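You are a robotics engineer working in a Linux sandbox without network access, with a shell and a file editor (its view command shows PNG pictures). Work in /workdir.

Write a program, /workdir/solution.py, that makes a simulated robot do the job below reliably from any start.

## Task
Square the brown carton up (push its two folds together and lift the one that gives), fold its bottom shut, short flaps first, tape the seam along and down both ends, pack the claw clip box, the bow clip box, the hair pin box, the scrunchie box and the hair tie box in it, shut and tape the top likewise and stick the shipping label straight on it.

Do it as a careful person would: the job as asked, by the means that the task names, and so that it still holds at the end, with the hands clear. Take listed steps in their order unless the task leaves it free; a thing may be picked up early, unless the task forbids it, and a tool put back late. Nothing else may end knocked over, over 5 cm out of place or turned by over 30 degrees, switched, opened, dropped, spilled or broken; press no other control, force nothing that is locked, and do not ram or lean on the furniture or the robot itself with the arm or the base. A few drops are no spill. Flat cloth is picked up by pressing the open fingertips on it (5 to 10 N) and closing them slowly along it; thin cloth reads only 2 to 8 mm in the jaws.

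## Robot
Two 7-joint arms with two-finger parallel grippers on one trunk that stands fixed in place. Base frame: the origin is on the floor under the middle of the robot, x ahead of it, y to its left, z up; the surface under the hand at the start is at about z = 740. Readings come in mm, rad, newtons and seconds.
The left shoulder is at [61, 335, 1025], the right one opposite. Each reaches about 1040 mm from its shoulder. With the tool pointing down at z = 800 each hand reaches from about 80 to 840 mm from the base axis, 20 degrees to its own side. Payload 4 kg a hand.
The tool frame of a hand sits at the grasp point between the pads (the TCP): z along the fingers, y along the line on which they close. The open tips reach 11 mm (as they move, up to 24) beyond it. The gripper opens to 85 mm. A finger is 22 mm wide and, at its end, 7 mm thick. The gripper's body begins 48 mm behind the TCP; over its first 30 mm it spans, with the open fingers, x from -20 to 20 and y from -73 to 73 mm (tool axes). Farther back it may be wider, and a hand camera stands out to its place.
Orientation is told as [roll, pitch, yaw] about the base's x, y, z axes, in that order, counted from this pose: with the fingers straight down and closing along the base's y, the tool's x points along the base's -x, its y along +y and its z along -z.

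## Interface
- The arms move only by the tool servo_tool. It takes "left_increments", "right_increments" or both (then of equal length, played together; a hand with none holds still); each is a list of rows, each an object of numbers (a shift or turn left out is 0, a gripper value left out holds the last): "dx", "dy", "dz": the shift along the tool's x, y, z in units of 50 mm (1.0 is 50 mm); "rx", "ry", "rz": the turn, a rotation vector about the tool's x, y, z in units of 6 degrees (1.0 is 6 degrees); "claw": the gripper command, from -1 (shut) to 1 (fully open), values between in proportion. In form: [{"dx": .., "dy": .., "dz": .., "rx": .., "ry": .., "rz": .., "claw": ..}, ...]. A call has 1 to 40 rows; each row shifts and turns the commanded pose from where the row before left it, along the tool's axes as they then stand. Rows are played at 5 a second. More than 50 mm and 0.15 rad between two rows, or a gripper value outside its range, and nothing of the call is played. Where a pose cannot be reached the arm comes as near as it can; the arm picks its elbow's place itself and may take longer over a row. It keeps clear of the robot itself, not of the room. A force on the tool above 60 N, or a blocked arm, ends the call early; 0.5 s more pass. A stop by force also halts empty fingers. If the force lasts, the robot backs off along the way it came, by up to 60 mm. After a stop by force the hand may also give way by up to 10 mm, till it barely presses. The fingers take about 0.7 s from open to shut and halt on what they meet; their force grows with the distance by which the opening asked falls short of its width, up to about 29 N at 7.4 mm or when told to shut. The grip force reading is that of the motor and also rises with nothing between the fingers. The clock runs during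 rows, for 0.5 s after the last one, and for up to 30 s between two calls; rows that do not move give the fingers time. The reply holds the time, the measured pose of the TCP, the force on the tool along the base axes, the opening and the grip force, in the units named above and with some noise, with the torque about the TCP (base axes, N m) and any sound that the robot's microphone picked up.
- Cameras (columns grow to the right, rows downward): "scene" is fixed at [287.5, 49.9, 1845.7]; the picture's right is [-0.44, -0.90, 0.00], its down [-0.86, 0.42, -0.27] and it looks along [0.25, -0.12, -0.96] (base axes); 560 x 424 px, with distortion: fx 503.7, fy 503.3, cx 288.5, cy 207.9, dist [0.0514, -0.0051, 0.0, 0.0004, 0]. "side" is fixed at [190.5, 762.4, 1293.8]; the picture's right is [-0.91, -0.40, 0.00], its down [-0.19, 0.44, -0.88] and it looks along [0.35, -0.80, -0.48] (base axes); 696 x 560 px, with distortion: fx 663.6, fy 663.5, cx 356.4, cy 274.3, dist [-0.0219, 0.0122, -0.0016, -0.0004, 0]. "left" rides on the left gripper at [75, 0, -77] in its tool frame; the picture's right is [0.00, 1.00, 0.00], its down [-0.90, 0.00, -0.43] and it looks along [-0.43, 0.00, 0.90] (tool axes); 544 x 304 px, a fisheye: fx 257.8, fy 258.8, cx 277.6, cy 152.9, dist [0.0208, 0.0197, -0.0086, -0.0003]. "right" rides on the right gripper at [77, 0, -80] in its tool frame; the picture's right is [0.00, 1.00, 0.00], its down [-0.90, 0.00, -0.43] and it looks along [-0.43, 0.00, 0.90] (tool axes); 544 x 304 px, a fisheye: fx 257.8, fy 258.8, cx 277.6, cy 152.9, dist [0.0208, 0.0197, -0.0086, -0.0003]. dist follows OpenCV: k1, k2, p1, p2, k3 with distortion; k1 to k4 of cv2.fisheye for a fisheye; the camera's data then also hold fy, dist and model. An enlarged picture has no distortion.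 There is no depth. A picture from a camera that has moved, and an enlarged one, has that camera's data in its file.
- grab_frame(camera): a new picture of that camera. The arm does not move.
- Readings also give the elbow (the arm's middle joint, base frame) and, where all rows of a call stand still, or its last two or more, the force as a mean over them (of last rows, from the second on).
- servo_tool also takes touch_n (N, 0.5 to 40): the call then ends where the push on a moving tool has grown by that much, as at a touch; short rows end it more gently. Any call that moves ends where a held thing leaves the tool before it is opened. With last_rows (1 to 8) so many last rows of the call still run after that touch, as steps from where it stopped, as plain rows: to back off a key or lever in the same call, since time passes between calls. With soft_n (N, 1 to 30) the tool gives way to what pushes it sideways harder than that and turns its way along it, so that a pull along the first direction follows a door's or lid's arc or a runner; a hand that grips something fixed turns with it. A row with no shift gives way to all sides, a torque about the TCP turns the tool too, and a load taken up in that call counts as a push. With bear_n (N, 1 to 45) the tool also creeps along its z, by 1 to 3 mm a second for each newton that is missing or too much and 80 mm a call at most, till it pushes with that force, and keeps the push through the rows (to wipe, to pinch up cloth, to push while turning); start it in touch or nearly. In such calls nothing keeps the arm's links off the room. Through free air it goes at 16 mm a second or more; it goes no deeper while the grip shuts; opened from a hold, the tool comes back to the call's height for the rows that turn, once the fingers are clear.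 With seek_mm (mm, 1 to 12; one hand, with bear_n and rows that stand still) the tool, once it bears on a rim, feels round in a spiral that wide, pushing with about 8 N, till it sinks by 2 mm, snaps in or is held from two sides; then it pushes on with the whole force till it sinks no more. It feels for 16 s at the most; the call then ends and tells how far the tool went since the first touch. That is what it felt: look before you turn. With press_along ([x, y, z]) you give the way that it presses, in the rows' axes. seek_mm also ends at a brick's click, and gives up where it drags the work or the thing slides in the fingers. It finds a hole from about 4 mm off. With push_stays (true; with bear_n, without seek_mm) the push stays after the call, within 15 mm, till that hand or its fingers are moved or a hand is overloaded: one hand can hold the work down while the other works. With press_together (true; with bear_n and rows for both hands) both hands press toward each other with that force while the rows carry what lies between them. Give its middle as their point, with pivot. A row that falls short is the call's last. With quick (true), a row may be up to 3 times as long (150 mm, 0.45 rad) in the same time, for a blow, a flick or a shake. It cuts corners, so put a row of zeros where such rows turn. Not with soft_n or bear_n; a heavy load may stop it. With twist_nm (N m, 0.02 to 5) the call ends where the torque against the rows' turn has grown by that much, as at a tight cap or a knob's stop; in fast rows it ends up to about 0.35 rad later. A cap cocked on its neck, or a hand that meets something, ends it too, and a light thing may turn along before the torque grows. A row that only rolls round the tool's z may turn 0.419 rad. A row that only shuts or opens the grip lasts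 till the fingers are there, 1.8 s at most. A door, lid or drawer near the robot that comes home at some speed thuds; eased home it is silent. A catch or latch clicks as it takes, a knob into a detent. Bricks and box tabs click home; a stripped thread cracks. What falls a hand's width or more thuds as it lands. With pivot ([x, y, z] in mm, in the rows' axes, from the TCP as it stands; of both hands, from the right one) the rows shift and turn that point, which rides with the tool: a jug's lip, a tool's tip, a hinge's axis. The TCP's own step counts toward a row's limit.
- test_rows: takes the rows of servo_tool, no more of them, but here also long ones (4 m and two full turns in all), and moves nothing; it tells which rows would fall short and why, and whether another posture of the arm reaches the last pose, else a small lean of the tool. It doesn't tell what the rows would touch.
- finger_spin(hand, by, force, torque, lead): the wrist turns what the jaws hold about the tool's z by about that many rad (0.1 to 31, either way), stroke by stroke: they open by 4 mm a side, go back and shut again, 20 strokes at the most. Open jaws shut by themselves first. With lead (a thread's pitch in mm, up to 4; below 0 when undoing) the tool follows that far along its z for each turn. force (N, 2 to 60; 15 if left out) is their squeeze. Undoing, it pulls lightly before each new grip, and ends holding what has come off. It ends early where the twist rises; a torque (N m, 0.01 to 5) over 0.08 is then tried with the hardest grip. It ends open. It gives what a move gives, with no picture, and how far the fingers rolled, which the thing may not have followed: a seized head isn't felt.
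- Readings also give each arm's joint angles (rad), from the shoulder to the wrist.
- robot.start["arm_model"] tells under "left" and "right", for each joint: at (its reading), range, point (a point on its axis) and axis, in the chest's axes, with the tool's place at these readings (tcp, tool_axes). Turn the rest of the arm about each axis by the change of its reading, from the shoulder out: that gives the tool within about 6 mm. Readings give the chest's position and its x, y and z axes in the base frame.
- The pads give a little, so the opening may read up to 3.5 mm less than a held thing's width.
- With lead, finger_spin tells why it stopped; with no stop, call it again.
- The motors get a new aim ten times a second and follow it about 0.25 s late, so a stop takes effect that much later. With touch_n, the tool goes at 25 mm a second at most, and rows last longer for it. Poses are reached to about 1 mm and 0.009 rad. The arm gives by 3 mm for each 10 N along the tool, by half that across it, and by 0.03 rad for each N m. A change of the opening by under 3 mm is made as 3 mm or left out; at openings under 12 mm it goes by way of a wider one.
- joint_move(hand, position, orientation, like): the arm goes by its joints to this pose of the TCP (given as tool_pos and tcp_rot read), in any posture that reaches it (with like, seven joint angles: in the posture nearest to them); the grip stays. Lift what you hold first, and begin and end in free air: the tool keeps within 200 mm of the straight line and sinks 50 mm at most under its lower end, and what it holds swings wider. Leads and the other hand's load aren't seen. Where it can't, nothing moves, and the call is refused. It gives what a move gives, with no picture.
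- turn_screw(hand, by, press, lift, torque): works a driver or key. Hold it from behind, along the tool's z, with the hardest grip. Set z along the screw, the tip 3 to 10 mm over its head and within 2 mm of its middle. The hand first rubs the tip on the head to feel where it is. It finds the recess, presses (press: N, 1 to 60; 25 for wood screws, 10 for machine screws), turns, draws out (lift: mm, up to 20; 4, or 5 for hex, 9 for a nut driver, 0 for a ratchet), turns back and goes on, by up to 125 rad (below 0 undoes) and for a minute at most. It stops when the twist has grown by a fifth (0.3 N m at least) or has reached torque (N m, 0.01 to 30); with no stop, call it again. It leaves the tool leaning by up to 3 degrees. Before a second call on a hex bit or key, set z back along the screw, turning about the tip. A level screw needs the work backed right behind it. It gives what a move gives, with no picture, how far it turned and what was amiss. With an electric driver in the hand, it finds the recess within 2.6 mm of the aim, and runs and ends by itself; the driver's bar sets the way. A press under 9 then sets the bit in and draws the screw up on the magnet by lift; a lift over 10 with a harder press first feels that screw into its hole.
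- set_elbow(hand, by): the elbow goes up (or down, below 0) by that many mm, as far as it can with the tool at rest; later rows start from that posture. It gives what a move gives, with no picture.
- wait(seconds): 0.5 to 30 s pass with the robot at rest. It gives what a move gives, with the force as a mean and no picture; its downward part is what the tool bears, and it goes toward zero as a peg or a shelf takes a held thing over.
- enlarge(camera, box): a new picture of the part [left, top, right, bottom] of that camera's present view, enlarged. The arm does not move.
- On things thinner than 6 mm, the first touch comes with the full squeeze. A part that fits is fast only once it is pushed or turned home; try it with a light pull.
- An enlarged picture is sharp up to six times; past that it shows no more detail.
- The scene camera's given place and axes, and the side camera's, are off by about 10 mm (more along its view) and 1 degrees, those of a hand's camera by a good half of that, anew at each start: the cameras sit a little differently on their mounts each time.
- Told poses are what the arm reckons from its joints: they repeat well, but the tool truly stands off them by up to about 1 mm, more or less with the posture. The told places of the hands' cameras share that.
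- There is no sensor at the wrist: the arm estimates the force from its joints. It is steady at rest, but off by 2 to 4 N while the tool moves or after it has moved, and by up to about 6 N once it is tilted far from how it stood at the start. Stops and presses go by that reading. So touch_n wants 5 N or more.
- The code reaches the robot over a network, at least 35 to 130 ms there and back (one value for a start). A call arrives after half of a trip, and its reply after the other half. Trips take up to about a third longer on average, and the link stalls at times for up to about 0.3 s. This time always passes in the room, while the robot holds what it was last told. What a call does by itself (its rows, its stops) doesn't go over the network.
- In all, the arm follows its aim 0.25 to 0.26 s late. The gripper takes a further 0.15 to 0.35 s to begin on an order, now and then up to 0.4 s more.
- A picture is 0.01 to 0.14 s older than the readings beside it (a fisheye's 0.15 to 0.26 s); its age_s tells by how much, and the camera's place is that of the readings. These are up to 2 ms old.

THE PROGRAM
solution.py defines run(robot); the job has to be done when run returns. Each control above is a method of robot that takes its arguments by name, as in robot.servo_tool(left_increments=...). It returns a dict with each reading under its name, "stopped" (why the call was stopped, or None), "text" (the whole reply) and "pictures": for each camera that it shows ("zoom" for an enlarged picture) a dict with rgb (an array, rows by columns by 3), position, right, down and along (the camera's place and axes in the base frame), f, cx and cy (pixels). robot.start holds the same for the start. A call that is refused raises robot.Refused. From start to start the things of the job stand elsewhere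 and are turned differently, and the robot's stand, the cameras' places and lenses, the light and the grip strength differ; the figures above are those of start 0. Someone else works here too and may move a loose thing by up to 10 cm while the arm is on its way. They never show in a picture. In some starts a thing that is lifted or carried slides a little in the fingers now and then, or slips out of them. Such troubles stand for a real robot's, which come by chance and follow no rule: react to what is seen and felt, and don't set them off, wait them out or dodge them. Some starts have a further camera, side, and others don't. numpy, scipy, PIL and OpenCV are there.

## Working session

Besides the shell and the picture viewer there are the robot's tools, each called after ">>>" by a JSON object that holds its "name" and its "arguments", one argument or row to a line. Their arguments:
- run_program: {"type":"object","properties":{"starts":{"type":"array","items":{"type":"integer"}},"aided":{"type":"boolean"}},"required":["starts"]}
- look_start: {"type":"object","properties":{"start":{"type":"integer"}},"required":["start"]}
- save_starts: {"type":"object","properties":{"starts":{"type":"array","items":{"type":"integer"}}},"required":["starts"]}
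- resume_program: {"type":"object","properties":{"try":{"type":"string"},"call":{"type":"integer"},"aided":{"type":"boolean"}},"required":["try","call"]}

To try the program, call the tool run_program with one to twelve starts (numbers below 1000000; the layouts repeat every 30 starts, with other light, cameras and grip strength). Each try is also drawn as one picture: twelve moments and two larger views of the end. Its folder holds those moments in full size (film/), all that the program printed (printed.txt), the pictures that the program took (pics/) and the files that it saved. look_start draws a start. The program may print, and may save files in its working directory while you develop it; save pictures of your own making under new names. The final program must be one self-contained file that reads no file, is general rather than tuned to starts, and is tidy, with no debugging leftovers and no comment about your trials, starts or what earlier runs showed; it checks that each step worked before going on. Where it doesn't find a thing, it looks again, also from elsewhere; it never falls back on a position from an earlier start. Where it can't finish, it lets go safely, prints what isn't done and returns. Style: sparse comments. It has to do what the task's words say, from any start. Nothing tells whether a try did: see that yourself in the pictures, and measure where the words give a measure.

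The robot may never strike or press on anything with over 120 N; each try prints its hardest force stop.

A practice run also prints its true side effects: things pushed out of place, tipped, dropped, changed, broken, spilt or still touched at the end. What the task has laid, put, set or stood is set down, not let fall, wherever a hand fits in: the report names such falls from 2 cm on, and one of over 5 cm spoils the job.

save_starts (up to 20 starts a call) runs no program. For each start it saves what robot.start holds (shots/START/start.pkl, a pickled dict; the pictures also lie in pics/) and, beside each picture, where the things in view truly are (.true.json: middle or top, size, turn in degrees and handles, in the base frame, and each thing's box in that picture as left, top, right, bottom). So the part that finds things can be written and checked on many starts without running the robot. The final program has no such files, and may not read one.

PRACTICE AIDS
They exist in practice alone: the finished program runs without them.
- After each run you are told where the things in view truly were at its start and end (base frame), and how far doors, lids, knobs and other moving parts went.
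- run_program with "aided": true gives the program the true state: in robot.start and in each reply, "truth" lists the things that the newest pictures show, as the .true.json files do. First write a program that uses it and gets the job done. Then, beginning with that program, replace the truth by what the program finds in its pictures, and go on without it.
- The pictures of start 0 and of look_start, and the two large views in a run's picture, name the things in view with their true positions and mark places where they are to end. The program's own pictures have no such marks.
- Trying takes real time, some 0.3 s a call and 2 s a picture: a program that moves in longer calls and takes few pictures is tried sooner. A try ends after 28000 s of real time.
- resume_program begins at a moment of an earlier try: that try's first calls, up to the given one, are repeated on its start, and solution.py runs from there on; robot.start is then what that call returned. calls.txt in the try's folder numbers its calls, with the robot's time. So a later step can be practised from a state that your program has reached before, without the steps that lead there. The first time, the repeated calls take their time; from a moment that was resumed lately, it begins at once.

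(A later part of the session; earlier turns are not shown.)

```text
truly, parts that move: brown carton left top flap turns from 90 (shut) to 0 (open) degrees: 0 at the start, 0 to 150.7 on the way, 91.3 at the end; brown carton left wall turns from 90 (shut) to 0 (open) degrees: 2 at the start, 2 to 90.4 on the way, 87.9 at the end; brown carton front top flap turns from 90 (shut) to 0 (open) degrees: 0 at the start, -49.9 to 90.1 on the way, 90 at the end; brown carton left bottom flap turns from 90 (shut) to 0 (open) degrees: 0 at the start, 0 to 145 on the way, 89.7 at the end; brown carton right wall turns from 90 (shut) to 0 (open) degrees: 2 at the start, 2 to 132.3 on the way, 87.9 at the end; brown carton front bottom flap turns from 90 (shut) to 0 (open) degrees: 0 at the start, 0 to 90.3 on the way, 90 at the end; brown carton back wall turns from 90 (shut) to 0 (open) degrees: 178 at the start, 47.7 to 178 on the way, 92.1 at the end; brown carton back bottom flap turns from 90 (shut) to 0 (open) degrees: 0 at the start, 0 to 90.3 on the way, 90 at the end
pack: the hair pin box is not where it was

start 454: the program ran to its end; ended at 1614 s after 799 calls; force stops 0; side effects: none; picture: runs/101_start454/film.png
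truly, at the start (base frame, mm): brown carton middle [532.0, 1.0, 742.0], turned -103.0 degrees; claw clip box middle [652.0, -397.0, 761.0], turned -5.0 degrees; brown carton inside top [493.0, 9.0, 818.0], turned -103.0 degrees; bow clip box middle [749.0, -411.0, 757.0], turned -10.0 degrees; hair pin box middle [639.0, -463.0, 754.0], turned -9.0 degrees; scrunchie box middle [742.0, -515.0, 761.0], turned -3.0 degrees; hair tie box middle [633.0, -527.0, 758.0], turned -6.0 degrees; shipping label middle [601.0, 380.0, 815.0], turned -110.0 degrees; brown carton left bottom flap middle [460.0, 48.0, 748.0], turned to 0.0 degrees (shut 90.0, open 0.0); brown carton front bottom flap middle [450.0, 19.0, 742.0], turned to 0.0 degrees (shut 90.0, open 0.0); white order tray middle [691.0, -468.0, 747.0], turned -7.0 degrees; brown carton left wall middle [538.0, 30.0, 748.0], turned to 2.0 degrees (shut 90.0, open 0.0); brown carton back bottom flap middle [417.0, -127.0, 751.0], turned to 0.0 degrees (shut 90.0, open 0.0); brown carton right bottom flap middle [414.0, -157.0, 744.0], turned to -0.0 degrees (shut 90.0, open 0.0); brown carton back wall middle [499.0, -145.0, 751.0], turned to 178.0 degrees (shut 90.0, open 0.0); blue tape gun middle [533.0, 207.0, 769.0], turned 0.0 degrees
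truly, at the end (base frame, mm): brown carton middle [550.0, -139.0, 788.0], turned -124.0 degrees; claw clip box middle [506.0, -115.0, 761.0], turned 147.0 degrees; brown carton inside top [486.0, -97.0, 748.0], turned -124.0 degrees; bow clip box middle [508.0, -116.0, 790.0], turned 146.0 degrees; hair pin box middle [452.0, -80.0, 757.0], turned -124.0 degrees; scrunchie box middle [446.0, -75.0, 784.0], turned 56.0 degrees; hair tie box middle [488.0, -104.0, 817.0], turned 146.0 degrees; shipping label middle [453.0, -83.0, 835.0], turned -31.0 degrees; brown carton right top flap middle [445.0, -156.0, 828.0], turned to 91.8 degrees (shut 90.0, open 0.0); blue tape gun middle [526.0, 210.0, 769.0], turned 1.0 degrees; brown carton right wall middle [425.0, -188.0, 787.0], turned to 87.6 degrees (shut 90.0, open 0.0); label feeder middle [632.0, 368.0, 793.0], turned -110.0 degrees; brown carton front top flap middle [518.0, -118.0, 833.0], turned to 90.2 degrees (shut 90.0, open 0.0); brown carton back top flap middle [451.0, -80.0, 833.0], turned to 90.2 degrees (shut 90.0, open 0.0); brown carton right bottom flap middle [445.0, -156.0, 746.0], turned to 89.7 degrees (shut 90.0, open 0.0)
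truly, parts that move: brown carton left bottom flap turns from 90 (shut) to 0 (open) degrees: 0 at the start, 0 to 149.2 on the way, 89.7 at the end; brown carton front bottom flap turns from 90 (shut) to 0 (open) degrees: 0 at the start, 0 to 90.3 on the way, 90 at the end; brown carton left wall turns from 90 (shut) to 0 (open) degrees: 2 at the start, 2 to 90.9 on the way, 87.6 at the end; brown carton back bottom flap turns from 90 (shut) to 0 (open) degrees: 0 at the start, 0 to 90.3 on the way, 89.9 at the end; brown carton right bottom flap turns from 90 (shut) to 0 (open) degrees: -0 at the start, -0 to 154.3 on the way, 89.7 at the end; brown carton back wall turns from 90 (shut) to 0 (open) degrees: 178 at the start, 47.8 to 178 on the way, 92.4 at the end; brown carton left top flap turns from 90 (shut) to 0 (open) degrees: 0 at the start, 0 to 153 on the way, 92.7 at the end; brown carton right wall turns from 90 (shut) to 0 (open) degrees: 2 at the start, 2 to 132.2 on the way, 87.6 at the end

start 455: the program ran to its end; ended at 1620 s after 793 calls; force stops 0; side effects: none; picture: runs/101_start455/film.png
truly, at the start (base frame, mm): brown carton middle [537.0, 28.0, 742.0], turned -95.0 degrees; claw clip box middle [455.0, -306.0, 761.0], turned 1.0 degrees; brown carton inside top [497.0, 31.0, 818.0], turned -95.0 degrees; bow clip box middle [553.0, -309.0, 757.0], turned -4.0 degrees; hair pin box middle [450.0, -374.0, 754.0], turned -3.0 degrees; scrunchie box middle [558.0, -413.0, 761.0], turned 3.0 degrees; hair tie box middle [451.0, -438.0, 758.0], turned 0.0 degrees; shipping label middle [524.0, 439.0, 815.0], turned -74.0 degrees; white order tray middle [502.0, -373.0, 747.0], turned -1.0 degrees; brown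 carton left bottom flap middle [460.0, 65.0, 748.0], turned to 0.0 degrees (shut 90.0, open 0.0); brown carton front bottom flap middle [453.0, 35.0, 742.0], turned to 0.0 degrees (shut 90.0, open 0.0); brown carton left wall middle [539.0, 58.0, 748.0], turned to 2.0 degrees (shut 90.0, open 0.0); brown carton right bottom flap middle [442.0, -145.0, 744.0], turned to -0.0 degrees (shut 90.0, open 0.0); brown carton back bottom flap middle [440.0, -114.0, 751.0], turned to 0.0 degrees (shut 90.0, open 0.0); brown carton left top flap middle [619.0, 51.0, 748.0], turned to 0.0 degrees (shut 90.0, open 0.0); blue tape gun middle [533.0, 298.0, 769.0], turned 0.0 degrees
truly, at the end (base frame, mm): brown carton middle [558.0, -89.0, 788.0], turned -137.0 degrees; claw clip box middle [524.0, -57.0, 761.0], turned 133.0 degrees; brown carton inside top [506.0, -33.0, 748.0], turned -137.0 degrees; bow clip box middle [524.0, -58.0, 790.0], turned 132.0 degrees; hair pin box middle [477.0, -9.0, 757.0], turned -137.0 degrees; scrunchie box middle [473.0, -5.0, 784.0], turned 43.0 degrees; hair tie box middle [505.0, -39.0, 817.0], turned 133.0 degrees; shipping label middle [476.0, -12.0, 835.0], turned -46.0 degrees; blue tape gun middle [527.0, 294.0, 769.0], turned 1.0 degrees; white order tray middle [502.0, -373.0, 747.0], turned -1.0 degrees; label feeder middle [557.0, 449.0, 793.0], turned -74.0 degrees; brown carton right top flap middle [452.0, -81.0, 828.0], turned to 92.2 degrees (shut 90.0, open 0.0); brown carton right wall middle [426.0, -108.0, 787.0], turned to 87.5 degrees (shut 90.0, open 0.0); brown carton front top flap middle [532.0, -61.0, 833.0], turned to 90.1 degrees (shut 90.0, open 0.0); brown carton back top flap middle [475.0, -9.0, 833.0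], turned to 90.1 degrees (shut 90.0, open 0.0); brown carton left top flap middle [555.0, 11.0, 828.0], turned to 91.1 degrees (shut 90.0, open 0.0)
truly, parts that move: brown carton left bottom flap turns from 90 (shut) to 0 (open) degrees: 0 at the start, 0 to 143.9 on the way, 89.7 at the end; brown carton front bottom flap turns from 90 (shut) to 0 (open) degrees: 0 at the start, 0 to 90.2 on the way, 90 at the end; brown carton left wall turns from 90 (shut) to 0 (open) degrees: 2 at the start, 2 to 91.4 on the way, 87.5 at the end; brown carton right bottom flap turns from 90 (shut) to 0 (open) degrees: -0 at the start, -0 to 158.4 on the way, 89.7 at the end; brown carton back bottom flap turns from 90 (shut) to 0 (open) degrees: 0 at the start, 0 to 90.3 on the way, 90 at the end; brown carton left top flap turns from 90 (shut) to 0 (open) degrees: 0 at the start, 0 to 150.4 on the way, 91.1 at the end; brown carton front top flap turns from 90 (shut) to 0 (open) degrees: 0 at the start, -54.6 to 90.3 on the way, 90.1 at the end; brown carton back top flap turns from 90 (shut) to 0 (open) degrees: 0 at the start, -59.4 to 90.2 on the way, 90.1 at the end

start 456: the program ran to its end; ended at 1578 s after 789 calls; force stops 0; side effects: none; picture: runs/101_start456/film.png
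truly, at the start (base frame, mm): brown carton middle [460.0, 4.0, 742.0], turned -62.0 degrees; claw clip box middle [459.0, -417.0, 761.0], turned 47.0 degrees; brown carton inside top [425.0, -14.0, 818.0], turned -62.0 degrees; bow clip box middle [529.0, -349.0, 757.0], turned 42.0 degrees; hair pin box middle [504.0, -468.0, 754.0], turned 43.0 degrees; scrunchie box middle [607.0, -418.0, 761.0], turned 49.0 degrees; hair tie box middle [551.0, -512.0, 758.0], turned 46.0 degrees; shipping label middle [502.0, 393.0, 815.0], turned -65.0 degrees; white order tray middle [539.0, -430.0, 747.0], turned 45.0 degrees; brown carton back bottom flap middle [455.0, -167.0, 751.0], turned to 0.0 degrees (shut 90.0, open 0.0); brown carton left top flap middle [517.0, 68.0, 748.0], turned to 0.0 degrees (shut 90.0, open 0.0); brown carton front top flap middle [535.0, 43.0, 742.0], turned to 0.0 degrees (shut 90.0, open 0.0); carton leaflet middle [773.0, 50.0, 873.0], turned -86.0 degrees; brown carton left wall middle [446.0, 31.0, 748.0], turned to 2.0 degrees (shut 90.0, open 0.0); brown carton back top flap middle [604.0, -90.0, 751.0], turned to 0.0 degrees (shut 90.0, open 0.0); brown carton back wall middle [530.0, -129.0, 751.0], turned to 178.0 degrees (shut 90.0, open 0.0)
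truly, at the end (base frame, mm): brown carton middle [551.0, -87.0, 788.0], turned -121.0 degrees; claw clip box middle [511.0, -64.0, 761.0], turned 150.0 degrees; brown carton inside top [486.0, -48.0, 748.0], turned -121.0 degrees; bow clip box middle [510.0, -64.0, 790.0], turned 150.0 degrees; hair pin box middle [449.0, -29.0, 757.0], turned 59.0 degrees; scrunchie box middle [446.0, -27.0, 784.0], turned 59.0 degrees; hair tie box middle [489.0, -52.0, 817.0], turned 150.0 degrees; shipping label middle [451.0, -38.0, 835.0], turned -32.0 degrees; blue tape gun middle [446.0, 233.0, 769.0], turned 5.0 degrees; label feeder middle [533.0, 407.0, 793.0], turned -65.0 degrees; white order tray middle [539.0, -430.0, 747.0], turned 45.0 degrees; brown carton right top flap middle [448.0, -108.0, 826.0], turned to 94.1 degrees (shut 90.0, open 0.0); brown carton right wall middle [430.0, -141.0, 787.0], turned to 88.3 degrees (shut 90.0, open 0.0); brown carton left top flap middle [520.0, 9.0, 829.0], turned to 90.8 degrees (shut 90.0, open 0.0); brown carton front top flap middle [519.0, -67.0, 833.0], turned to 90.1 degrees (shut 90.0, open 0.0); brown carton left wall middle [539.0, 43.0, 787.0], turned to 88.3 degrees (shut 90.0, open 0.0)
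truly, parts that move: brown carton back bottom flap turns from 90 (shut) to 0 (open) degrees: 0 at the start, 0 to 90.5 on the way, 89.9 at the end; brown carton left top flap turns from 90 (shut) to 0 (open) degrees: 0 at the start, 0 to 150 on the way, 90.8 at the end; brown carton front top flap turns from 90 (shut) to 0 (open) degrees: 0 at the start, -53.7 to 90.3 on the way, 90.1 at the end; brown carton left wall turns from 90 (shut) to 0 (open) degrees: 2 at the start, 2 to 91.4 on the way, 88.3 at the end; brown carton back top flap turns from 90 (shut) to 0 (open) degrees: 0 at the start, -58.1 to 90.2 on the way, 90.1 at the end; brown carton back wall turns from 90 (shut) to 0 (open) degrees: 178 at the start, 47.5 to 178 on the way, 91.7 at the end; brown carton left bottom flap turns from 90 (shut) to 0 (open) degrees: 0 at the start, 0 to 148 on the way, 89.7 at the end; brown carton front bottom flap turns from 90 (shut) to 0 (open) degrees: 0 at the start, 0 to 90.3 on the way, 89.9 at the end

start 457: the program ran to its end; ended at 1681 s after 813 calls; force stops 0; side effects: none; picture: runs/101_start457/film.png
truly, at the start (base frame, mm): brown carton middle [469.0, 49.0, 742.0], turned -96.0 degrees; claw clip box middle [562.0, -418.0, 761.0], turned -171.0 degrees; brown carton inside top [430.0, 54.0, 818.0], turned -96.0 degrees; bow clip box middle [464.0, -428.0, 757.0], turned -176.0 degrees; hair pin box middle [557.0, -350.0, 754.0], turned -175.0 degrees; scrunchie box middle [446.0, -326.0, 761.0], turned -169.0 degrees; hair tie box middle [548.0, -287.0, 758.0], turned -172.0 degrees; shipping label middle [531.0, 478.0, 815.0], turned -97.0 degrees; white order tray middle [506.0, -358.0, 747.0], turned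 -173.0 degrees; brown carton left bottom flap middle [393.0, 88.0, 748.0], turned to 0.0 degrees (shut 90.0, open 0.0); brown carton left wall middle [472.0, 79.0, 748.0], turned to 2.0 degrees (shut 90.0, open 0.0); brown carton front bottom flap middle [386.0, 59.0, 742.0], turned to 0.0 degrees (shut 90.0, open 0.0); brown carton left top flap middle [552.0, 70.0, 748.0], turned to 0.0 degrees (shut 90.0, open 0.0); blue tape gun middle [525.0, 298.0, 769.0], turned -5.0 degrees; brown carton front top flap middle [552.0, 40.0, 742.0], turned to 0.0 degrees (shut 90.0, open 0.0); brown carton right top flap middle [528.0, -138.0, 744.0], turned to -0.0 degrees (shut 90.0, open 0.0)
truly, at the end (base frame, mm): brown carton middle [561.0, -69.0, 788.0], turned -137.0 degrees; claw clip box middle [527.0, -36.0, 761.0], turned -47.0 degrees; brown carton inside top [509.0, -12.0, 748.0], turned -137.0 degrees; bow clip box middle [527.0, -36.0, 790.0], turned -47.0 degrees; hair pin box middle [480.0, 14.0, 757.0], turned -137.0 degrees; scrunchie box middle [478.0, 16.0, 784.0], turned -137.0 degrees; hair tie box middle [511.0, -20.0, 817.0], turned -47.0 degrees; shipping label middle [479.0, 7.0, 835.0], turned -46.0 degrees; blue tape gun middle [518.0, 297.0, 769.0], turned -4.0 degrees; white order tray middle [507.0, -354.0, 747.0], turned -174.0 degrees; label feeder middle [565.0, 474.0, 793.0], turned -97.0 degrees; brown carton right top flap middle [456.0, -60.0, 828.0], turned to 92.0 degrees (shut 90.0, open 0.0); brown carton right wall middle [428.0, -87.0, 787.0], turned to 87.9 degrees (shut 90.0, open 0.0); brown carton front top flap middle [535.0, -41.0, 833.0], turned to 90.1 degrees (shut 90.0, open 0.0); brown carton back top flap middle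 [479.0, 12.0, 833.0], turned to 90.1 degrees (shut 90.0, open 0.0); brown carton left top flap middle [559.0, 31.0, 828.0], turned to 91.3 degrees (shut 90.0, open 0.0)
truly, parts that move: brown carton left bottom flap turns from 90 (shut) to 0 (open) degrees: 0 at the start, 0 to 150.2 on the way, 89.7 at the end; brown carton left wall turns from 90 (shut) to 0 (open) degrees: 2 at the start, 2 to 90.8 on the way, 87.9 at the end; brown carton front bottom flap turns from 90 (shut) to 0 (open) degrees: 0 at the start, 0 to 90.3 on the way, 89.9 at the end; brown carton left top flap turns from 90 (shut) to 0 (open) degrees: 0 at the start, 0 to 151 on the way, 91.3 at the end; brown carton front top flap turns from 90 (shut) to 0 (open) degrees: 0 at the start, -54.9 to 90.2 on the way, 90.1 at the end; brown carton right top flap turns from 90 (shut) to 0 (open) degrees: -0 at the start, -0 to 151.8 on the way, 92 at the end; brown carton back wall turns from 90 (shut) to 0 (open) degrees: 178 at the start, 48.4 to 178 on the way, 92.1 at the end; brown carton back bottom flap turns from 90 (shut) to 0 (open) degrees: 0 at the start, 0 to 90.4 on the way, 89.9 at the end
spread_long_flaps: a long flap does not stay open

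start 458: the program ran to its end; ended at 1724 s after 828 calls; force stops 0; side effects: none; picture: runs/101_start458/film.png
truly, at the start (base frame, mm): claw clip box middle [478.0, -246.0, 761.0], turned -33.0 degrees; brown carton inside top [508.0, 113.0, 818.0], turned -104.0 degrees; bow clip box middle [557.0, -304.0, 757.0], turned -38.0 degrees; hair pin box middle [436.0, -300.0, 754.0], turned -37.0 degrees; scrunchie box middle [503.0, -392.0, 761.0], turned -31.0 degrees; hair tie box middle [401.0, -353.0, 758.0], turned -34.0 degrees; shipping label middle [541.0, 439.0, 815.0], turned -91.0 degrees; white order tray middle [479.0, -328.0, 747.0], turned -35.0 degrees; brown carton left bottom flap middle [476.0, 152.0, 748.0], turned to 0.0 degrees (shut 90.0, open 0.0); brown carton front bottom flap middle [465.0, 123.0, 742.0], turned to 0.0 degrees (shut 90.0, open 0.0); brown carton left wall middle [554.0, 132.0, 748.0], turned to 2.0 degrees (shut 90.0, open 0.0); blue tape gun middle [474.0, 300.0, 769.0], turned -1.0 degrees; brown carton back bottom flap middle [428.0, -22.0, 751.0], turned to 0.0 degrees (shut 90.0, open 0.0); brown carton right wall middle [502.0, -72.0, 744.0], turned to 2.0 degrees (shut 90.0, open 0.0); brown carton back wall middle [510.0, -42.0, 751.0], turned to 178.0 degrees (shut 90.0, open 0.0); brown carton right bottom flap middle [425.0, -52.0, 744.0], turned to -0.0 degrees (shut 90.0, open 0.0)
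truly, at the end (base frame, mm): brown carton middle [544.0, -56.0, 788.0], turned -141.0 degrees; claw clip box middle [513.0, -24.0, 761.0], turned 129.0 degrees; brown carton inside top [495.0, 4.0, 748.0], turned -141.0 degrees; bow clip box middle [511.0, -23.0, 790.0], turned 129.0 degrees; hair pin box middle [466.0, 30.0, 757.0], turned -141.0 degrees; scrunchie box middle [466.0, 31.0, 784.0], turned -141.0 degrees; hair tie box middle [496.0, -6.0, 817.0], turned 129.0 degrees; shipping label middle [465.0, 26.0, 835.0], turned -49.0 degrees; blue tape gun middle [466.0, 299.0, 769.0], turned 0.0 degrees; white order tray middle [480.0, -330.0, 747.0], turned -35.0 degrees; label feeder middle [575.0, 438.0, 793.0], turned -91.0 degrees; brown carton back top flap middle [465.0, 30.0, 833.0], turned to 90.0 degrees (shut 90.0, open 0.0); brown carton left top flap middle [546.0, 44.0, 829.0], turned to 90.2 degrees (shut 90.0, open 0.0); brown carton back wall middle [441.0, 59.0, 787.0], turned to 92.5 degrees (shut 90.0, open 0.0); brown carton right top flap middle [438.0, -41.0, 828.0], turned to 92.6 degrees (shut 90.0, open 0.0); brown carton left wall middle [575.0, 70.0, 787.0], turned to 87.5 degrees (shut 90.0, open 0.0)
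truly, parts that move: brown carton left bottom flap turns from 90 (shut) to 0 (open) degrees: 0 at the start, 0 to 146.2 on the way, 89.7 at the end; brown carton front bottom flap turns from 90 (shut) to 0 (open) degrees: 0 at the start, 0 to 90.3 on the way, 90 at the end; brown carton left wall turns from 90 (shut) to 0 (open) degrees: 2 at the start, 2 to 90.5 on the way, 87.5 at the end; brown carton back bottom flap turns from 90 (shut) to 0 (open) degrees: 0 at the start, 0 to 90.3 on the way, 90 at the end; brown carton right wall turns from 90 (shut) to 0 (open) degrees: 2 at the start, 2 to 132.1 on the way, 87.5 at the end; brown carton back wall turns from 90 (shut) to 0 (open) degrees: 178 at the start, 47.9 to 178 on the way, 92.5 at the end; brown carton right bottom flap turns from 90 (shut) to 0 (open) degrees: -0 at the start, -0 to 158.5 on the way, 89.7 at the end; brown carton left top flap turns from 90 (shut) to 0 (open) degrees: 0 at the start, 0 to 148.9 on the way, 90.2 at the end

start 459: the program ran to its end; ended at 1710 s after 856 calls; force stops 0; side effects: none; picture: runs/101_start459/film.png
truly, at the start (base frame, mm): brown carton middle [488.0, 5.0, 742.0], turned -91.0 degrees; claw clip box middle [539.0, -319.0, 761.0], turned -9.0 degrees; brown carton inside top [449.0, 5.0, 818.0], turned -91.0 degrees; bow clip box middle [635.0, -339.0, 757.0], turned -14.0 degrees; hair pin box middle [522.0, -385.0, 754.0], turned -13.0 degrees; scrunchie box middle [621.0, -443.0, 761.0], turned -7.0 degrees; hair tie box middle [512.0, -448.0, 758.0], turned -10.0 degrees; shipping label middle [480.0, 457.0, 815.0], turned -100.0 degrees; brown carton left wall middle [489.0, 35.0, 748.0], turned to 2.0 degrees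 (shut 90.0, open 0.0); brown carton left top flap middle [569.0, 33.0, 748.0], turned to 0.0 degrees (shut 90.0, open 0.0); blue tape gun middle [449.0, 284.0, 769.0], turned -2.0 degrees; brown carton front top flap middle [572.0, 3.0, 742.0], turned to 0.0 degrees (shut 90.0, open 0.0); carton leaflet middle [764.0, 65.0, 873.0], turned -97.0 degrees; brown carton left bottom flap middle [409.0, 36.0, 748.0], turned to 0.0 degrees (shut 90.0, open 0.0); brown carton right bottom flap middle [405.0, -174.0, 744.0], turned to -0.0 degrees (shut 90.0, open 0.0); brown carton back wall middle [486.0, -145.0, 751.0], turned to 178.0 degrees (shut 90.0, open 0.0)
truly, at the end (base frame, mm): brown carton middle [550.0, -100.0, 788.0], turned -132.0 degrees; claw clip box middle [512.0, -69.0, 761.0], turned 138.0 degrees; brown carton inside top [494.0, -48.0, 748.0], turned -132.0 degrees; bow clip box middle [515.0, -69.0, 790.0], turned 137.0 degrees; hair pin box middle [463.0, -22.0, 757.0], turned 47.0 degrees; scrunchie box middle [461.0, -19.0, 784.0], turned 47.0 degrees; hair tie box middle [498.0, -54.0, 817.0], turned 137.0 degrees; shipping label middle [462.0, -30.0, 835.0], turned -41.0 degrees; blue tape gun middle [444.0, 282.0, 769.0], turned -2.0 degrees; label feeder middle [513.0, 451.0, 793.0], turned -100.0 degrees; white order tray middle [574.0, -393.0, 747.0], turned -11.0 degrees; brown carton right top flap middle [445.0, -100.0, 827.0], turned to 92.8 degrees (shut 90.0, open 0.0); brown carton right wall middle [420.0, -128.0, 787.0], turned to 88.3 degrees (shut 90.0, open 0.0); brown carton front top flap middle [522.0, -74.0, 833.0], turned to 90.2 degrees (shut 90.0, open 0.0); brown carton left top flap middle [539.0, 1.0, 829.0], turned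 to 90.4 degrees (shut 90.0, open 0.0)
truly, parts that move: brown carton left wall turns from 90 (shut) to 0 (open) degrees: 2 at the start, 2 to 90.9 on the way, 88.3 at the end; brown carton left top flap turns from 90 (shut) to 0 (open) degrees: 0 at the start, 0 to 149.3 on the way, 90.4 at the end; brown carton front top flap turns from 90 (shut) to 0 (open) degrees: 0 at the start, -46.7 to 90.3 on the way, 90.2 at the end; brown carton left bottom flap turns from 90 (shut) to 0 (open) degrees: 0 at the start, 0 to 159.4 on the way, 89.7 at the end; brown carton right bottom flap turns from 90 (shut) to 0 (open) degrees: -0 at the start, -0 to 142.8 on the way, 89.7 at the end; brown carton back wall turns from 90 (shut) to 0 (open) degrees: 178 at the start, 48.1 to 178 on the way, 91.7 at the end; brown carton front bottom flap turns from 90 (shut) to 0 (open) degrees: 0 at the start, 0 to 90.1 on the way, 90 at the end; brown carton back bottom flap turns from 90 (shut) to 0 (open) degrees: 0 at the start, 0 to 90.1 on the way, 89.9 at the end

start 460: the program ran to its end; ended at 1852 s after 907 calls; force stops 0; side effects: none; picture: runs/101_start460/film.png
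truly, at the start (base frame, mm): brown carton middle [471.0, 47.0, 742.0], turned -99.0 degrees; claw clip box middle [464.0, -434.0, 761.0], turned 78.0 degrees; brown carton inside top [432.0, 54.0, 818.0], turned -99.0 degrees; bow clip box middle [489.0, -339.0, 757.0], turned 73.0 degrees; hair pin box middle [529.0, -454.0, 754.0], turned 74.0 degrees; scrunchie box middle [591.0, -358.0, 761.0], turned 80.0 degrees; hair tie box middle [591.0, -467.0, 758.0], turned 77.0 degrees; shipping label middle [502.0, 423.0, 815.0], turned -105.0 degrees; white order tray middle [539.0, -403.0, 747.0], turned 76.0 degrees; brown carton left bottom flap middle [397.0, 90.0, 748.0], turned to 0.0 degrees (shut 90.0, open 0.0); brown carton front bottom flap middle [389.0, 61.0, 742.0], turned to 0.0 degrees (shut 90.0, open 0.0); brown carton left wall middle [476.0, 77.0, 748.0], turned to 2.0 degrees (shut 90.0, open 0.0); brown carton back bottom flap middle [365.0, -87.0, 751.0], turned to 0.0 degrees (shut 90.0, open 0.0); brown carton back wall middle [447.0, -101.0, 751.0], turned to 178.0 degrees (shut 90.0, open 0.0); brown carton right bottom flap middle [364.0, -118.0, 744.0], turned to -0.0 degrees (shut 90.0, open 0.0); brown carton left top flap middle [555.0, 64.0, 748.0], turned to 0.0 degrees (shut 90.0, open 0.0)
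truly, at the end (base frame, mm): brown carton middle [545.0, -106.0, 788.0], turned -136.0 degrees; claw clip box middle [507.0, -73.0, 761.0], turned 134.0 degrees; brown carton inside top [492.0, -50.0, 748.0], turned -136.0 degrees; bow clip box middle [509.0, -75.0, 790.0], turned 134.0 degrees; hair pin box middle [461.0, -24.0, 757.0], turned 44.0 degrees; scrunchie box middle [460.0, -21.0, 784.0], turned -46.0 degrees; hair tie box middle [499.0, -61.0, 817.0], turned 134.0 degrees; shipping label middle [461.0, -29.0, 835.0], turned -45.0 degrees; label feeder middle [535.0, 414.0, 793.0], turned -105.0 degrees; blue tape gun middle [480.0, 242.0, 769.0], turned 1.0 degrees; white order tray middle [539.0, -403.0, 747.0], turned 76.0 degrees; brown carton right top flap middle [439.0, -99.0, 828.0], turned to 92.0 degrees (shut 90.0, open 0.0); brown carton right wall middle [413.0, -126.0, 787.0], turned to 88.1 degrees (shut 90.0, open 0.0); brown carton front top flap middle [518.0, -78.0, 833.0], turned to 90.2 degrees (shut 90.0, open 0.0)
truly, parts that move: brown carton left bottom flap turns from 90 (shut) to 0 (open) degrees: 0 at the start, 0 to 148.5 on the way, 89.7 at the end; brown carton front bottom flap turns from 90 (shut) to 0 (open) degrees: 0 at the start, 0 to 90.3 on the way, 89.9 at the end; brown carton left wall turns from 90 (shut) to 0 (open) degrees: 2 at the start, 2 to 90.5 on the way, 88.1 at the end; brown carton back bottom flap turns from 90 (shut) to 0 (open) degrees: 0 at the start, 0 to 90.3 on the way, 89.9 at the end; brown carton back wall turns from 90 (shut) to 0 (open) degrees: 178 at the start, 47.7 to 178 on the way, 91.9 at the end; brown carton right bottom flap turns from 90 (shut) to 0 (open) degrees: -0 at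 the start, -0 to 154.1 on the way, 89.7 at the end; brown carton left top flap turns from 90 (shut) to 0 (open) degrees: 0 at the start, 0 to 152.9 on the way, 92.8 at the end; brown carton right wall turns from 90 (shut) to 0 (open) degrees: 2 at the start, 2 to 132.3 on the way, 88.1 at the end
tape_seam: the tape does not run along the seam and down both ends

start 461: the program ran to its end; ended at 1738 s after 854 calls; force stops 0; side effects: none; picture: runs/101_start461/film.png
truly, at the start (base frame, mm): brown carton middle [595.0, 142.0, 742.0], turned -88.0 degrees; claw clip box middle [673.0, -412.0, 761.0], turned 175.0 degrees; brown carton inside top [555.0, 141.0, 818.0], turned -88.0 degrees; bow clip box middle [576.0, -398.0, 757.0], turned 170.0 degrees; hair pin box middle [685.0, -345.0, 754.0], turned 171.0 degrees; scrunchie box middle [583.0, -294.0, 761.0], turned 177.0 degrees; hair tie box middle [691.0, -281.0, 758.0], turned 174.0 degrees; shipping label middle [651.0, 509.0, 815.0], turned -104.0 degrees; white order tray middle [634.0, -341.0, 747.0], turned 173.0 degrees; brown carton left bottom flap middle [514.0, 170.0, 748.0], turned to 0.0 degrees (shut 90.0, open 0.0); brown carton front bottom flap middle [511.0, 140.0, 742.0], turned to 0.0 degrees (shut 90.0, open 0.0); brown carton left wall middle [594.0, 172.0, 748.0], turned to 2.0 degrees (shut 90.0, open 0.0); brown carton right bottom flap middle [520.0, -40.0, 744.0], turned to -0.0 degrees (shut 90.0, open 0.0); brown carton back bottom flap middle [515.0, -10.0, 751.0], turned to 0.0 degrees (shut 90.0, open 0.0); brown carton back wall middle [599.0, -8.0, 751.0], turned to 178.0 degrees (shut 90.0, open 0.0); brown carton left top flap middle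 [674.0, 175.0, 748.0], turned to 0.0 degrees (shut 90.0, open 0.0)
truly, at the end (base frame, mm): brown carton middle [580.0, -45.0, 787.0], turned -136.0 degrees; claw clip box middle [542.0, -12.0, 761.0], turned -46.0 degrees; brown carton inside top [527.0, 11.0, 748.0], turned -136.0 degrees; bow clip box middle [544.0, -15.0, 790.0], turned -46.0 degrees; hair pin box middle [498.0, 35.0, 757.0], turned 44.0 degrees; scrunchie box middle [493.0, 40.0, 784.0], turned -136.0 degrees; hair tie box middle [527.0, 5.0, 817.0], turned -46.0 degrees; shipping label middle [498.0, 31.0, 835.0], turned -46.0 degrees; blue tape gun middle [612.0, 335.0, 769.0], turned -1.0 degrees; brown carton right top flap middle [474.0, -38.0, 827.0], turned to 92.6 degrees (shut 90.0, open 0.0); brown carton back top flap middle [496.0, 34.0, 833.0], turned to 90.0 degrees (shut 90.0, open 0.0); brown carton right wall middle [447.0, -65.0, 787.0], turned to 87.5 degrees (shut 90.0, open 0.0); brown carton left top flap middle [575.0, 55.0, 829.0], turned to 91.0 degrees (shut 90.0, open 0.0); white order tray middle [634.0, -337.0, 747.0], turned 173.0 degrees; brown carton back wall middle [469.0, 62.0, 787.0], turned to 92.5 degrees (shut 90.0, open 0.0); brown carton front top flap middle [554.0, -17.0, 833.0], turned to 89.9 degrees (shut 90.0, open 0.0)
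truly, parts that move: brown carton left bottom flap turns from 90 (shut) to 0 (open) degrees: 0 at the start, 0 to 151.5 on the way, 89.7 at the end; brown carton front bottom flap turns from 90 (shut) to 0 (open) degrees: 0 at the start, 0 to 90.4 on the way, 90 at the end; brown carton left wall turns from 90 (shut) to 0 (open) degrees: 2 at the start, 2 to 89.8 on the way, 87.5 at the end; brown carton right bottom flap turns from 90 (shut) to 0 (open) degrees: -0 at the start, -0 to 152.2 on the way, 89.7 at the end; brown carton back bottom flap turns from 90 (shut) to 0 (open) degrees: 0 at the start, 0 to 90.4 on the way, 90 at the end; brown carton back wall turns from 90 (shut) to 0 (open) degrees: 178 at the start, 48 to 178 on the way, 92.5 at the end; brown carton left top flap turns from 90 (shut) to 0 (open) degrees: 0 at the start, 0 to 150.3 on the way, 91 at the end; brown carton front top flap turns from 90 (shut) to 0 (open) degrees: 0 at the start, -50.8 to 90 on the way, 89.9 at the end
pack: the scrunchie box is not where it was

start 463: the program ran to its end; ended at 1710 s after 826 calls; force stops 0; side effects: none; picture: runs/101_start463/film.png
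truly, at the start (base frame, mm): brown carton middle [440.0, 16.0, 742.0], turned -98.0 degrees; claw clip box middle [645.0, -408.0, 761.0], turned -163.0 degrees; brown carton inside top [401.0, 21.0, 818.0], turned -98.0 degrees; bow clip box middle [550.0, -431.0, 757.0], turned -168.0 degrees; hair pin box middle [632.0, -341.0, 754.0], turned -167.0 degrees; scrunchie box middle [518.0, -332.0, 761.0], turned -161.0 degrees; hair tie box middle [614.0, -280.0, 758.0], turned -164.0 degrees; shipping label middle [477.0, 453.0, 815.0], turned -103.0 degrees; brown carton left wall middle [444.0, 45.0, 748.0], turned to 2.0 degrees (shut 90.0, open 0.0); brown carton left bottom flap middle [365.0, 57.0, 748.0], turned to 0.0 degrees (shut 90.0, open 0.0); brown carton left top flap middle [523.0, 34.0, 748.0], turned to 0.0 degrees (shut 90.0, open 0.0); blue tape gun middle [483.0, 261.0, 769.0], turned -15.0 degrees; brown carton front bottom flap middle [357.0, 28.0, 742.0], turned to 0.0 degrees (shut 90.0, open 0.0); brown carton front top flap middle [523.0, 4.0, 742.0], turned to 0.0 degrees (shut 90.0, open 0.0); white order tray middle [582.0, -356.0, 747.0], turned -165.0 degrees; brown carton back top flap middle [501.0, -145.0, 751.0], turned to 0.0 degrees (shut 90.0, open 0.0)
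truly, at the end (base frame, mm): brown carton middle [540.0, -88.0, 788.0], turned -133.0 degrees; claw clip box middle [502.0, -56.0, 761.0], turned -43.0 degrees; brown carton inside top [483.0, -36.0, 748.0], turned -133.0 degrees; bow clip box middle [504.0, -58.0, 790.0], turned -43.0 degrees; hair pin box middle [455.0, -11.0, 757.0], turned 47.0 degrees; scrunchie box middle [453.0, -7.0, 784.0], turned -132.0 degrees; hair tie box middle [488.0, -42.0, 817.0], turned -43.0 degrees; shipping label middle [453.0, -18.0, 835.0], turned -41.0 degrees; blue tape gun middle [482.0, 262.0, 769.0], turned -15.0 degrees; label feeder middle [510.0, 446.0, 793.0], turned -103.0 degrees; white order tray middle [582.0, -356.0, 747.0], turned -165.0 degrees; brown carton right top flap middle [435.0, -87.0, 828.0], turned to 91.9 degrees (shut 90.0, open 0.0); brown carton right wall middle [410.0, -116.0, 787.0], turned to 88.7 degrees (shut 90.0, open 0.0); brown carton front top flap middle [512.0, -62.0, 833.0], turned to 90.1 degrees (shut 90.0, open 0.0); brown carton left top flap middle [529.0, 12.0, 828.0], turned to 92.1 degrees (shut 90.0, open 0.0); brown carton back top flap middle [453.0, -12.0, 833.0], turned to 90.1 degrees (shut 90.0, open 0.0)
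truly, parts that move: brown carton left wall turns from 90 (shut) to 0 (open) degrees: 2 at the start, 2 to 91.2 on the way, 88.7 at the end; brown carton left bottom flap turns from 90 (shut) to 0 (open) degrees: 0 at the start, 0 to 158.4 on the way, 89.7 at the end; brown carton left top flap turns from 90 (shut) to 0 (open) degrees: 0 at the start, 0 to 151.9 on the way, 92.1 at the end; brown carton front bottom flap turns from 90 (shut) to 0 (open) degrees: 0 at the start, 0 to 90.2 on the way, 90 at the end; brown carton front top flap turns from 90 (shut) to 0 (open) degrees: 0 at the start, -60.1 to 90.4 on the way, 90.1 at the end; brown carton back top flap turns from 90 (shut) to 0 (open) degrees: 0 at the start, -46.6 to 90.2 on the way, 90.1 at the end; brown carton back wall turns from 90 (shut) to 0 (open) degrees: 178 at the start, 48.5 to 178 on the way, 91.3 at the end; brown carton right bottom flap turns from 90 (shut) to 0 (open) degrees: -0 at the start, -0 to 141.8 on the way, 89.7 at the end
```

View /workdir/runs/101_start452/film.png

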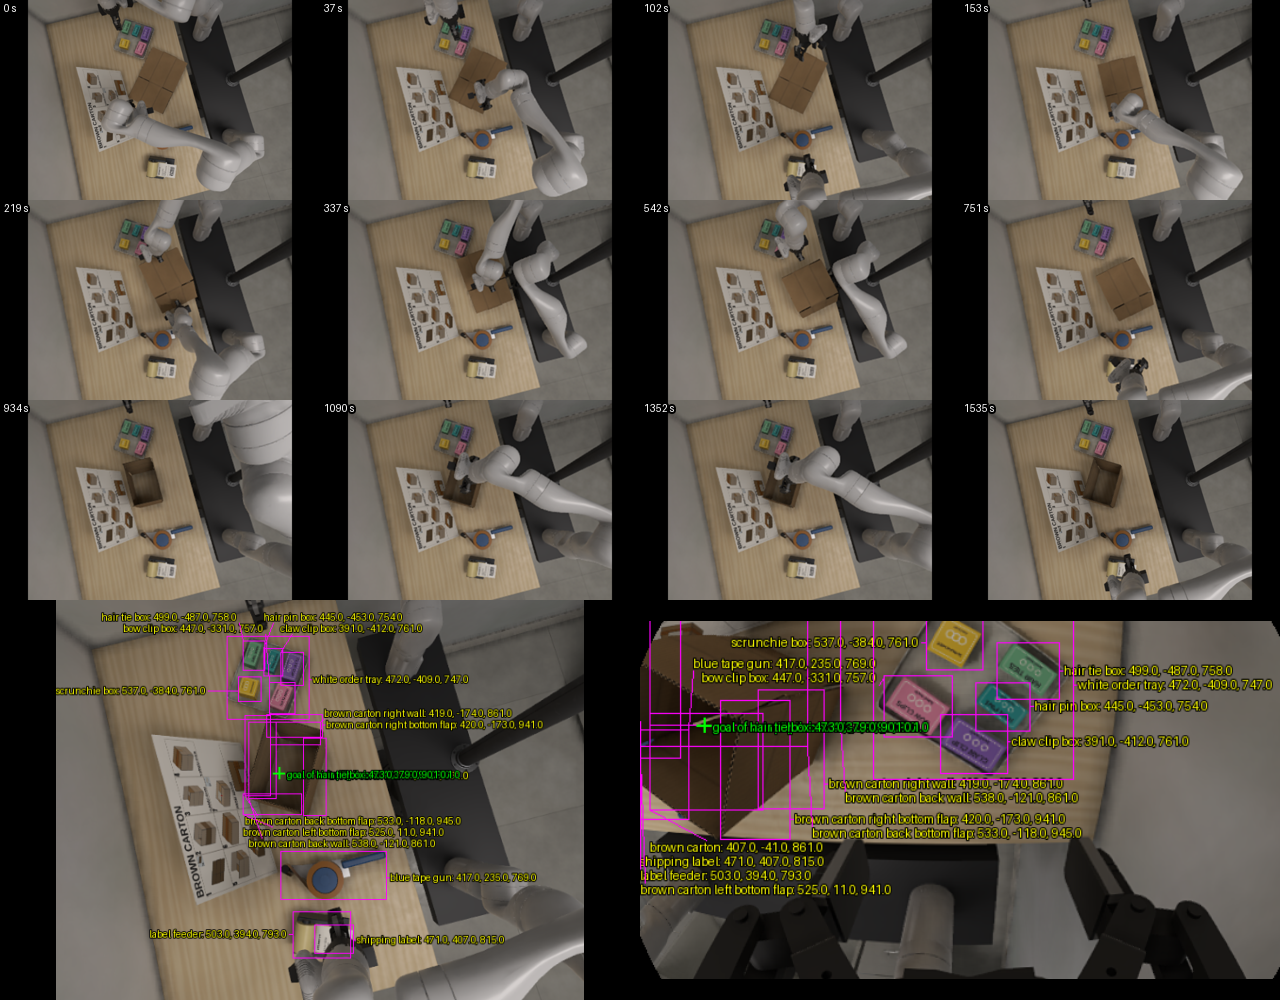

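```bash
cd /workdir && ls runs/101_start452/pics | head -100; ls runs/101_start452/pics | wc -l; cat src/see.py
```

```text
000_left.json
000_left.png
000_right.json
000_right.png
000_scene.json
000_scene.png
000_side.json
000_side.png
013_left.json
013_left.png
017_left.json
017_left.png
020_left.json
020_left.png
026_left.json
026_left.png
036_left.json
036_left.png
041_left.json
041_left.png
046_right.json
046_right.png
050_right.json
050_right.png
053_right.json
053_right.png
058_right.json
058_right.png
067_right.json
067_right.png
070_right.json
070_right.png
081_left.json
081_left.png
092_left.json
092_left.png
094_right.json
094_right.png
104_left.json
104_left.png
109_left.json
109_left.png
111_right.json
111_right.png
119_left.json
119_left.png
129_left.json
129_left.png
131_right.json
131_right.png
146_left.json
146_left.png
157_right.json
157_right.png
172_left.json
172_left.png
176_left.json
176_left.png
185_right.json
185_right.png
199_left.json
199_left.png
204_left.json
204_left.png
208_left.json
208_left.png
210_right.json
210_right.png
228_left.json
228_left.png
232_left.json
232_left.png
234_right.json
234_right.png
242_left.json
242_left.png
248_left.json
248_left.png
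250_right.json
250_right.png
264_left.json
264_left.png
272_right.json
272_right.png
286_left.json
286_left.png
296_right.json
296_right.png
306_left.json
306_left.png
317_right.json
317_right.png
328_left.json
328_left.png
338_right.json
338_right.png
349_left.json
349_left.png
359_right.json
359_right.png
212


class Eyes(Bot):
    """Knows where the things are."""

    def __init__(self, robot):
        super().__init__(robot)
        self.mount, self.views = {}, []
        self.place, self.axis, self.roll, self.shear, self.flaps = None, -Y, 0, 2., OPEN
        self.seen_roll, self.in_hand = 0, SAGGED
        self.gun = self.label = self.tray = None
        self.boxes = {}

    def top(self):
        return TOP_UPSIDE_DOWN if self.roll == 90 else TOP_UPRIGHT

    def view(self, h):
        self.wait(.5)
        view = View(self.call('grab_frame', camera=h)['pictures'][h], self.pose(h), self.gap(h))
        if h in self.mount:
            view.settle(*self.mount[h])
        return view

    def look(self, h, target, along, distance, ups):
        other = HANDS[h == 'left']
        if norm((self.aim[other][0]-target)[:2]) < 330:
            self.park(other)
        self.stage(h, self.choose(h, [[viewpoint(target, along, distance, up)] for up in ups], ()), 85, ())
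        return self.view(h)

    def find(self, name, h, search, target, distance, ups, along=-Z, middle=lambda found: found[0], good=GOOD):
        """Looks again, from elsewhere, until the thing is plainly seen near the picture's middle."""
        self.views = []
        for k in range(6):
            with suppress(NoWay):
                self.views = [self.look(h, target, along, distance, ups[k:]+ups[:k])]+self.views[:2]
                found, agree = search(self.views)
                if agree > .6:
                    off, target = norm((middle(found)-target)[:2]), at_height(middle(found), target[2])
                    if agree > max(GOOD, good-.03*k) and off < 60:
                        return found
                else:
                    distance = 420
            along = .35*heading(100+140*k)-Z
        raise Failed(f'the {name} is not plainly seen')

    def confirm(self, name, place, fitted):
        found, agree = fitted
        if agree < .7 or norm((found[0]-place)[:2]) > 11:
            raise Failed(f'the {name} is not where it was')

    # The first look round

    def calibrate(self, h):
        side = 1 if h == 'left' else -1

        def look(target, tilt, distance, up):
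            target = at_height(target+self.random.normal(0, 15, 3), TABLE)
            return self.look(h, target, tilt-Z, distance, [heading(side*(up+d)) for d in (0, 30, -30)])

        def settle(error, margin):
            for view in views:
                view.settle(error, wood, margin)

        self.mount.pop(h, None)
        views = [look(V(x, side*y, 0), ahead*X, 430, up)
                 for x, y, ahead, up in ((470, 240, 0, 90), (480, 280, 0, 0), (640, 140, .4, -20))]
        wood = wood_tint(views)
        settle(np.zeros(6), 25)
        carton = largest(views, TABLE, 'card')[1]
        self.room.put('leaflet', carton+400*X, 0, (400, 900, 265))
        views += [look(carton, *how) for how in ((0*X, 260, 0), (-.2*side*Y, 310, -80), (.3*X, 420, -125))]
        settle(np.zeros(6), 25)
        x, agree = fit_mount(views)
        if agree < .9:
            raise Failed(f'the {h} camera does not show the flat carton plainly')
        settle(x[3:], 3)
        self.mount[h] = x[3:], wood
        self.place, self.axis = at_height(x, TABLE), heading(x[2])
        return views

    def survey(self):
        self.room.put('things', V(560, 0, 0), 0, (700, 1500, 110))
        self.room.put('leaflet', V(880, 0, 0), 0, (400, 900, 265))
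        for _ in range(2):
            middles, radii = self.arm['right'].balls(self.joints('right')[None])
            self.room.wall = min(NEAREST_WALL, (middles[0, :, 1]-radii).min()-20)
            self.park('right', 85)
        views = self.calibrate('left')
        self.park('left')
        views += self.calibrate('right')
        near, far = table_corners(views)
        on_table = [view.within(near, far) for view in views]
        found = {'leaflet': find_leaflet(on_table), 'label': best_fit(search_label(views)), 'gun': best_fit(search_gun(views))}
        for name, (_, agree) in found.items():
            if agree < .75:
                raise Failed(f'the {name} is not plainly seen')
        self.boxes = {name: largest(views, TABLE+30, name)[1] for name in BOXES}
        self.tray = find_tray(on_table)
        self.room.set_corner(*near[:2])
        self.room.drop('things')
        self.room.put('tray', *self.tray, (218, 212, 38))
        self.note_leaflet(*found['leaflet'][0])
        self.note_label(*found['label'][0])
        self.note_gun(*found['gun'][0])

    def note_leaflet(self, edge, axes):
        R = axes @ turn(X, -33)
        self.room.boxes['leaflet'] = edge+axes @ V(0, 87, 133)+60*R[:, 1], R, V(212, 60, 160)

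    # The carton

    def note_carton(self):
        points = np.concatenate(carton_parts(0*Z, 0, self.roll, self.shear, self.flaps))-TABLE*Z
        low, high = points.min(0), points.max(0)
        middle = self.place+frame(Z, self.axis) @ (low+high)/2
        self.room.put('carton', middle, bearing(self.axis), (*(high-low)[:2], high[2]))

    def see_carton(self, h='left'):
        def search(views):
            return best_fit(search_carton(views, self.place, self.axis, (self.roll, self.seen_roll), self.shear, self.flaps), .86)

        self.note_carton()
        u, v = self.axis, across(self.axis)
        if self.roll % 180:
            way = at_height(self.place, self.top()), 320, [v, -u, u, -v]
        elif self.shear < 15:
            way = self.place-30*v, 400, [v, -v, u, -u]
        else:
            way = self.place+50*Z, 380, [-v, u, -u, v], .55*v-Z
        self.place, self.axis, self.roll, self.shear, self.flaps = self.find('carton', h, search, *way)
        self.seen_roll = self.roll
        self.note_carton()

    def confirm_carton(self, *hands):
        views = [self.view(h) for h in hands]
        self.confirm('carton', self.place, fit_carton(views, self.place, self.axis, self.roll, self.shear, self.flaps))

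    def seam_is_taped(self):
        self.see_carton()
        t, g, middle = -self.axis, across(self.axis), at_height(self.place, self.top())
        shows = [np.quantile(stands_out(self.views[0], middle+np.outer(range(-90, 91, 15), t), g), .2)]
        for h, n in (('left', t), ('right', -t)):
            end = middle+LONG/2*n
            view = self.look(h, end-20*Z, -.83*n-Z, 220, [n, across(n), -across(n)])
            shows.append(stands_out(view, end-np.outer((20, 30), Z), g).min())
        return min(shows) > .17 and self.flaps[2:].min() > 75

    # The gun

    def note_gun(self, roller, axes):
        self.gun = roller, axes
        for part, middle, half in (('handle', V(-222, 30, 0), V(75, 13, 17)), ('roll', V(-104, 57, 0), V(52, 52, 29)),
                                   ('roller', V(-25, 10, 0), V(39, 24, 29))):
            self.room.boxes['gun '+part] = roller+axes @ middle, axes, half

    def note_grip(self):
        self.arm['left'].load = gun_balls(self.in_hand)

    def see_gun(self):
        def middle(pose):
            return pose[0]+pose[1] @ V(-150, 30, 0)

        self.note_gun(*self.find('tape gun', 'left', lambda views: best_fit(search_gun(views)),
                                 at_height(middle(self.gun), GUN_AXIS), 300, [-Y, Y, X], middle=middle))
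        return self.gun

    def see_grip(self):
        view = self.view('left')
        (p, R), gun = view.pose, held(view.pose, SAGGED)
        (roller, axes), agree = fit_gun([view], gun, ('white', 'wood'), spread=IN_FINGERS, axes=gun[1], pivot=SAGGED[0])
        if agree < GOOD:
            raise Failed('the gun does not sit in the hand as it should')
        place = (p-roller) @ axes
        self.in_hand = gun_grip(np.arcsin(axes[:, 0] @ R[:, 2])/DEG, -place[0], place[2])
        self.note_grip()

    # The boxes and the label

    def floor_at(self, spot):
        middle, yaw = self.tray
        return TRAY_FLOOR if np.abs((spot-middle) @ turn(Z, yaw))[:2].max() < 100 else TABLE

    def see_box(self, name):
        pose = self.find(name, 'right', lambda views: best_fit(search_box(views, name, self.floor_at)),
                         at_height(self.boxes[name], TABLE+25), 250, [X, Y, -Y, -X], good=.93)
        self.boxes[name] = pose[0]
        return pose

    def confirm_box(self, name, box):
        """A fallen box may rest on the tray's rim, which it takes two views to tell."""
        views = [self.view('right'), self.views[0]]
        self.confirm(name, box[0], best_fit(fit_box(views[:n], name, box, spread) for n, spread in ((1, ON_TABLE), (2, TUMBLED))))

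    def is_packed(self, name):
        self.see_carton('right')
        found = patches(chart(self.views[:1], TABLE+50, name) > .5)
        spots = [np.abs((middle-self.place) @ frame(Z, self.axis)) for area, middle, *_ in found if area > 700]
        return any(a < LONG/2 and b < SHORT/2 for a, b, _ in spots)

    def note_label(self, middle, axes):
        self.label = middle, axes
        self.room.put('feeder', middle+60*axes[:, 0], bearing(axes[:, 0]), (110, 100, 106))

    def see_label(self):
        self.note_label(*self.find('label', 'left', lambda views: best_fit(search_label(views), .88),
                                   self.label[0], 240, [X, -Y, Y]))
        return self.label

    def see_pinch(self, pinch):
        """The right camera tells how the label sits in the left hand."""
        view, (p, R) = self.view('right'), self.pose('left')
        middle, axes = held((p, R), pinch)
        pivot = p+R[:, 2]*tip_reach(0)
        starts = [(pivot+T @ (middle-pivot), T @ axes) for T in (turn(axes[:, 2], angle) for angle in (0, 25, -25))]
        (middle, axes), agree = best_fit(fit_label([view], start, axes) for start in starts)
        if agree < GOOD:
            raise Failed('the label is not in the hand')
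        return (p-middle) @ axes, axes.T @ R

    def see_laid_label(self):
        self.see_carton('right')
        middle, axes = label_place(self.place, -self.axis), frame(Z, -self.axis)
        label, agree = best_fit((fit_label(self.views[:1], (middle+axes @ V(-d, d, 0), axes)) for d in (0, 25)), .85)
        return label if agree > GOOD else None
```

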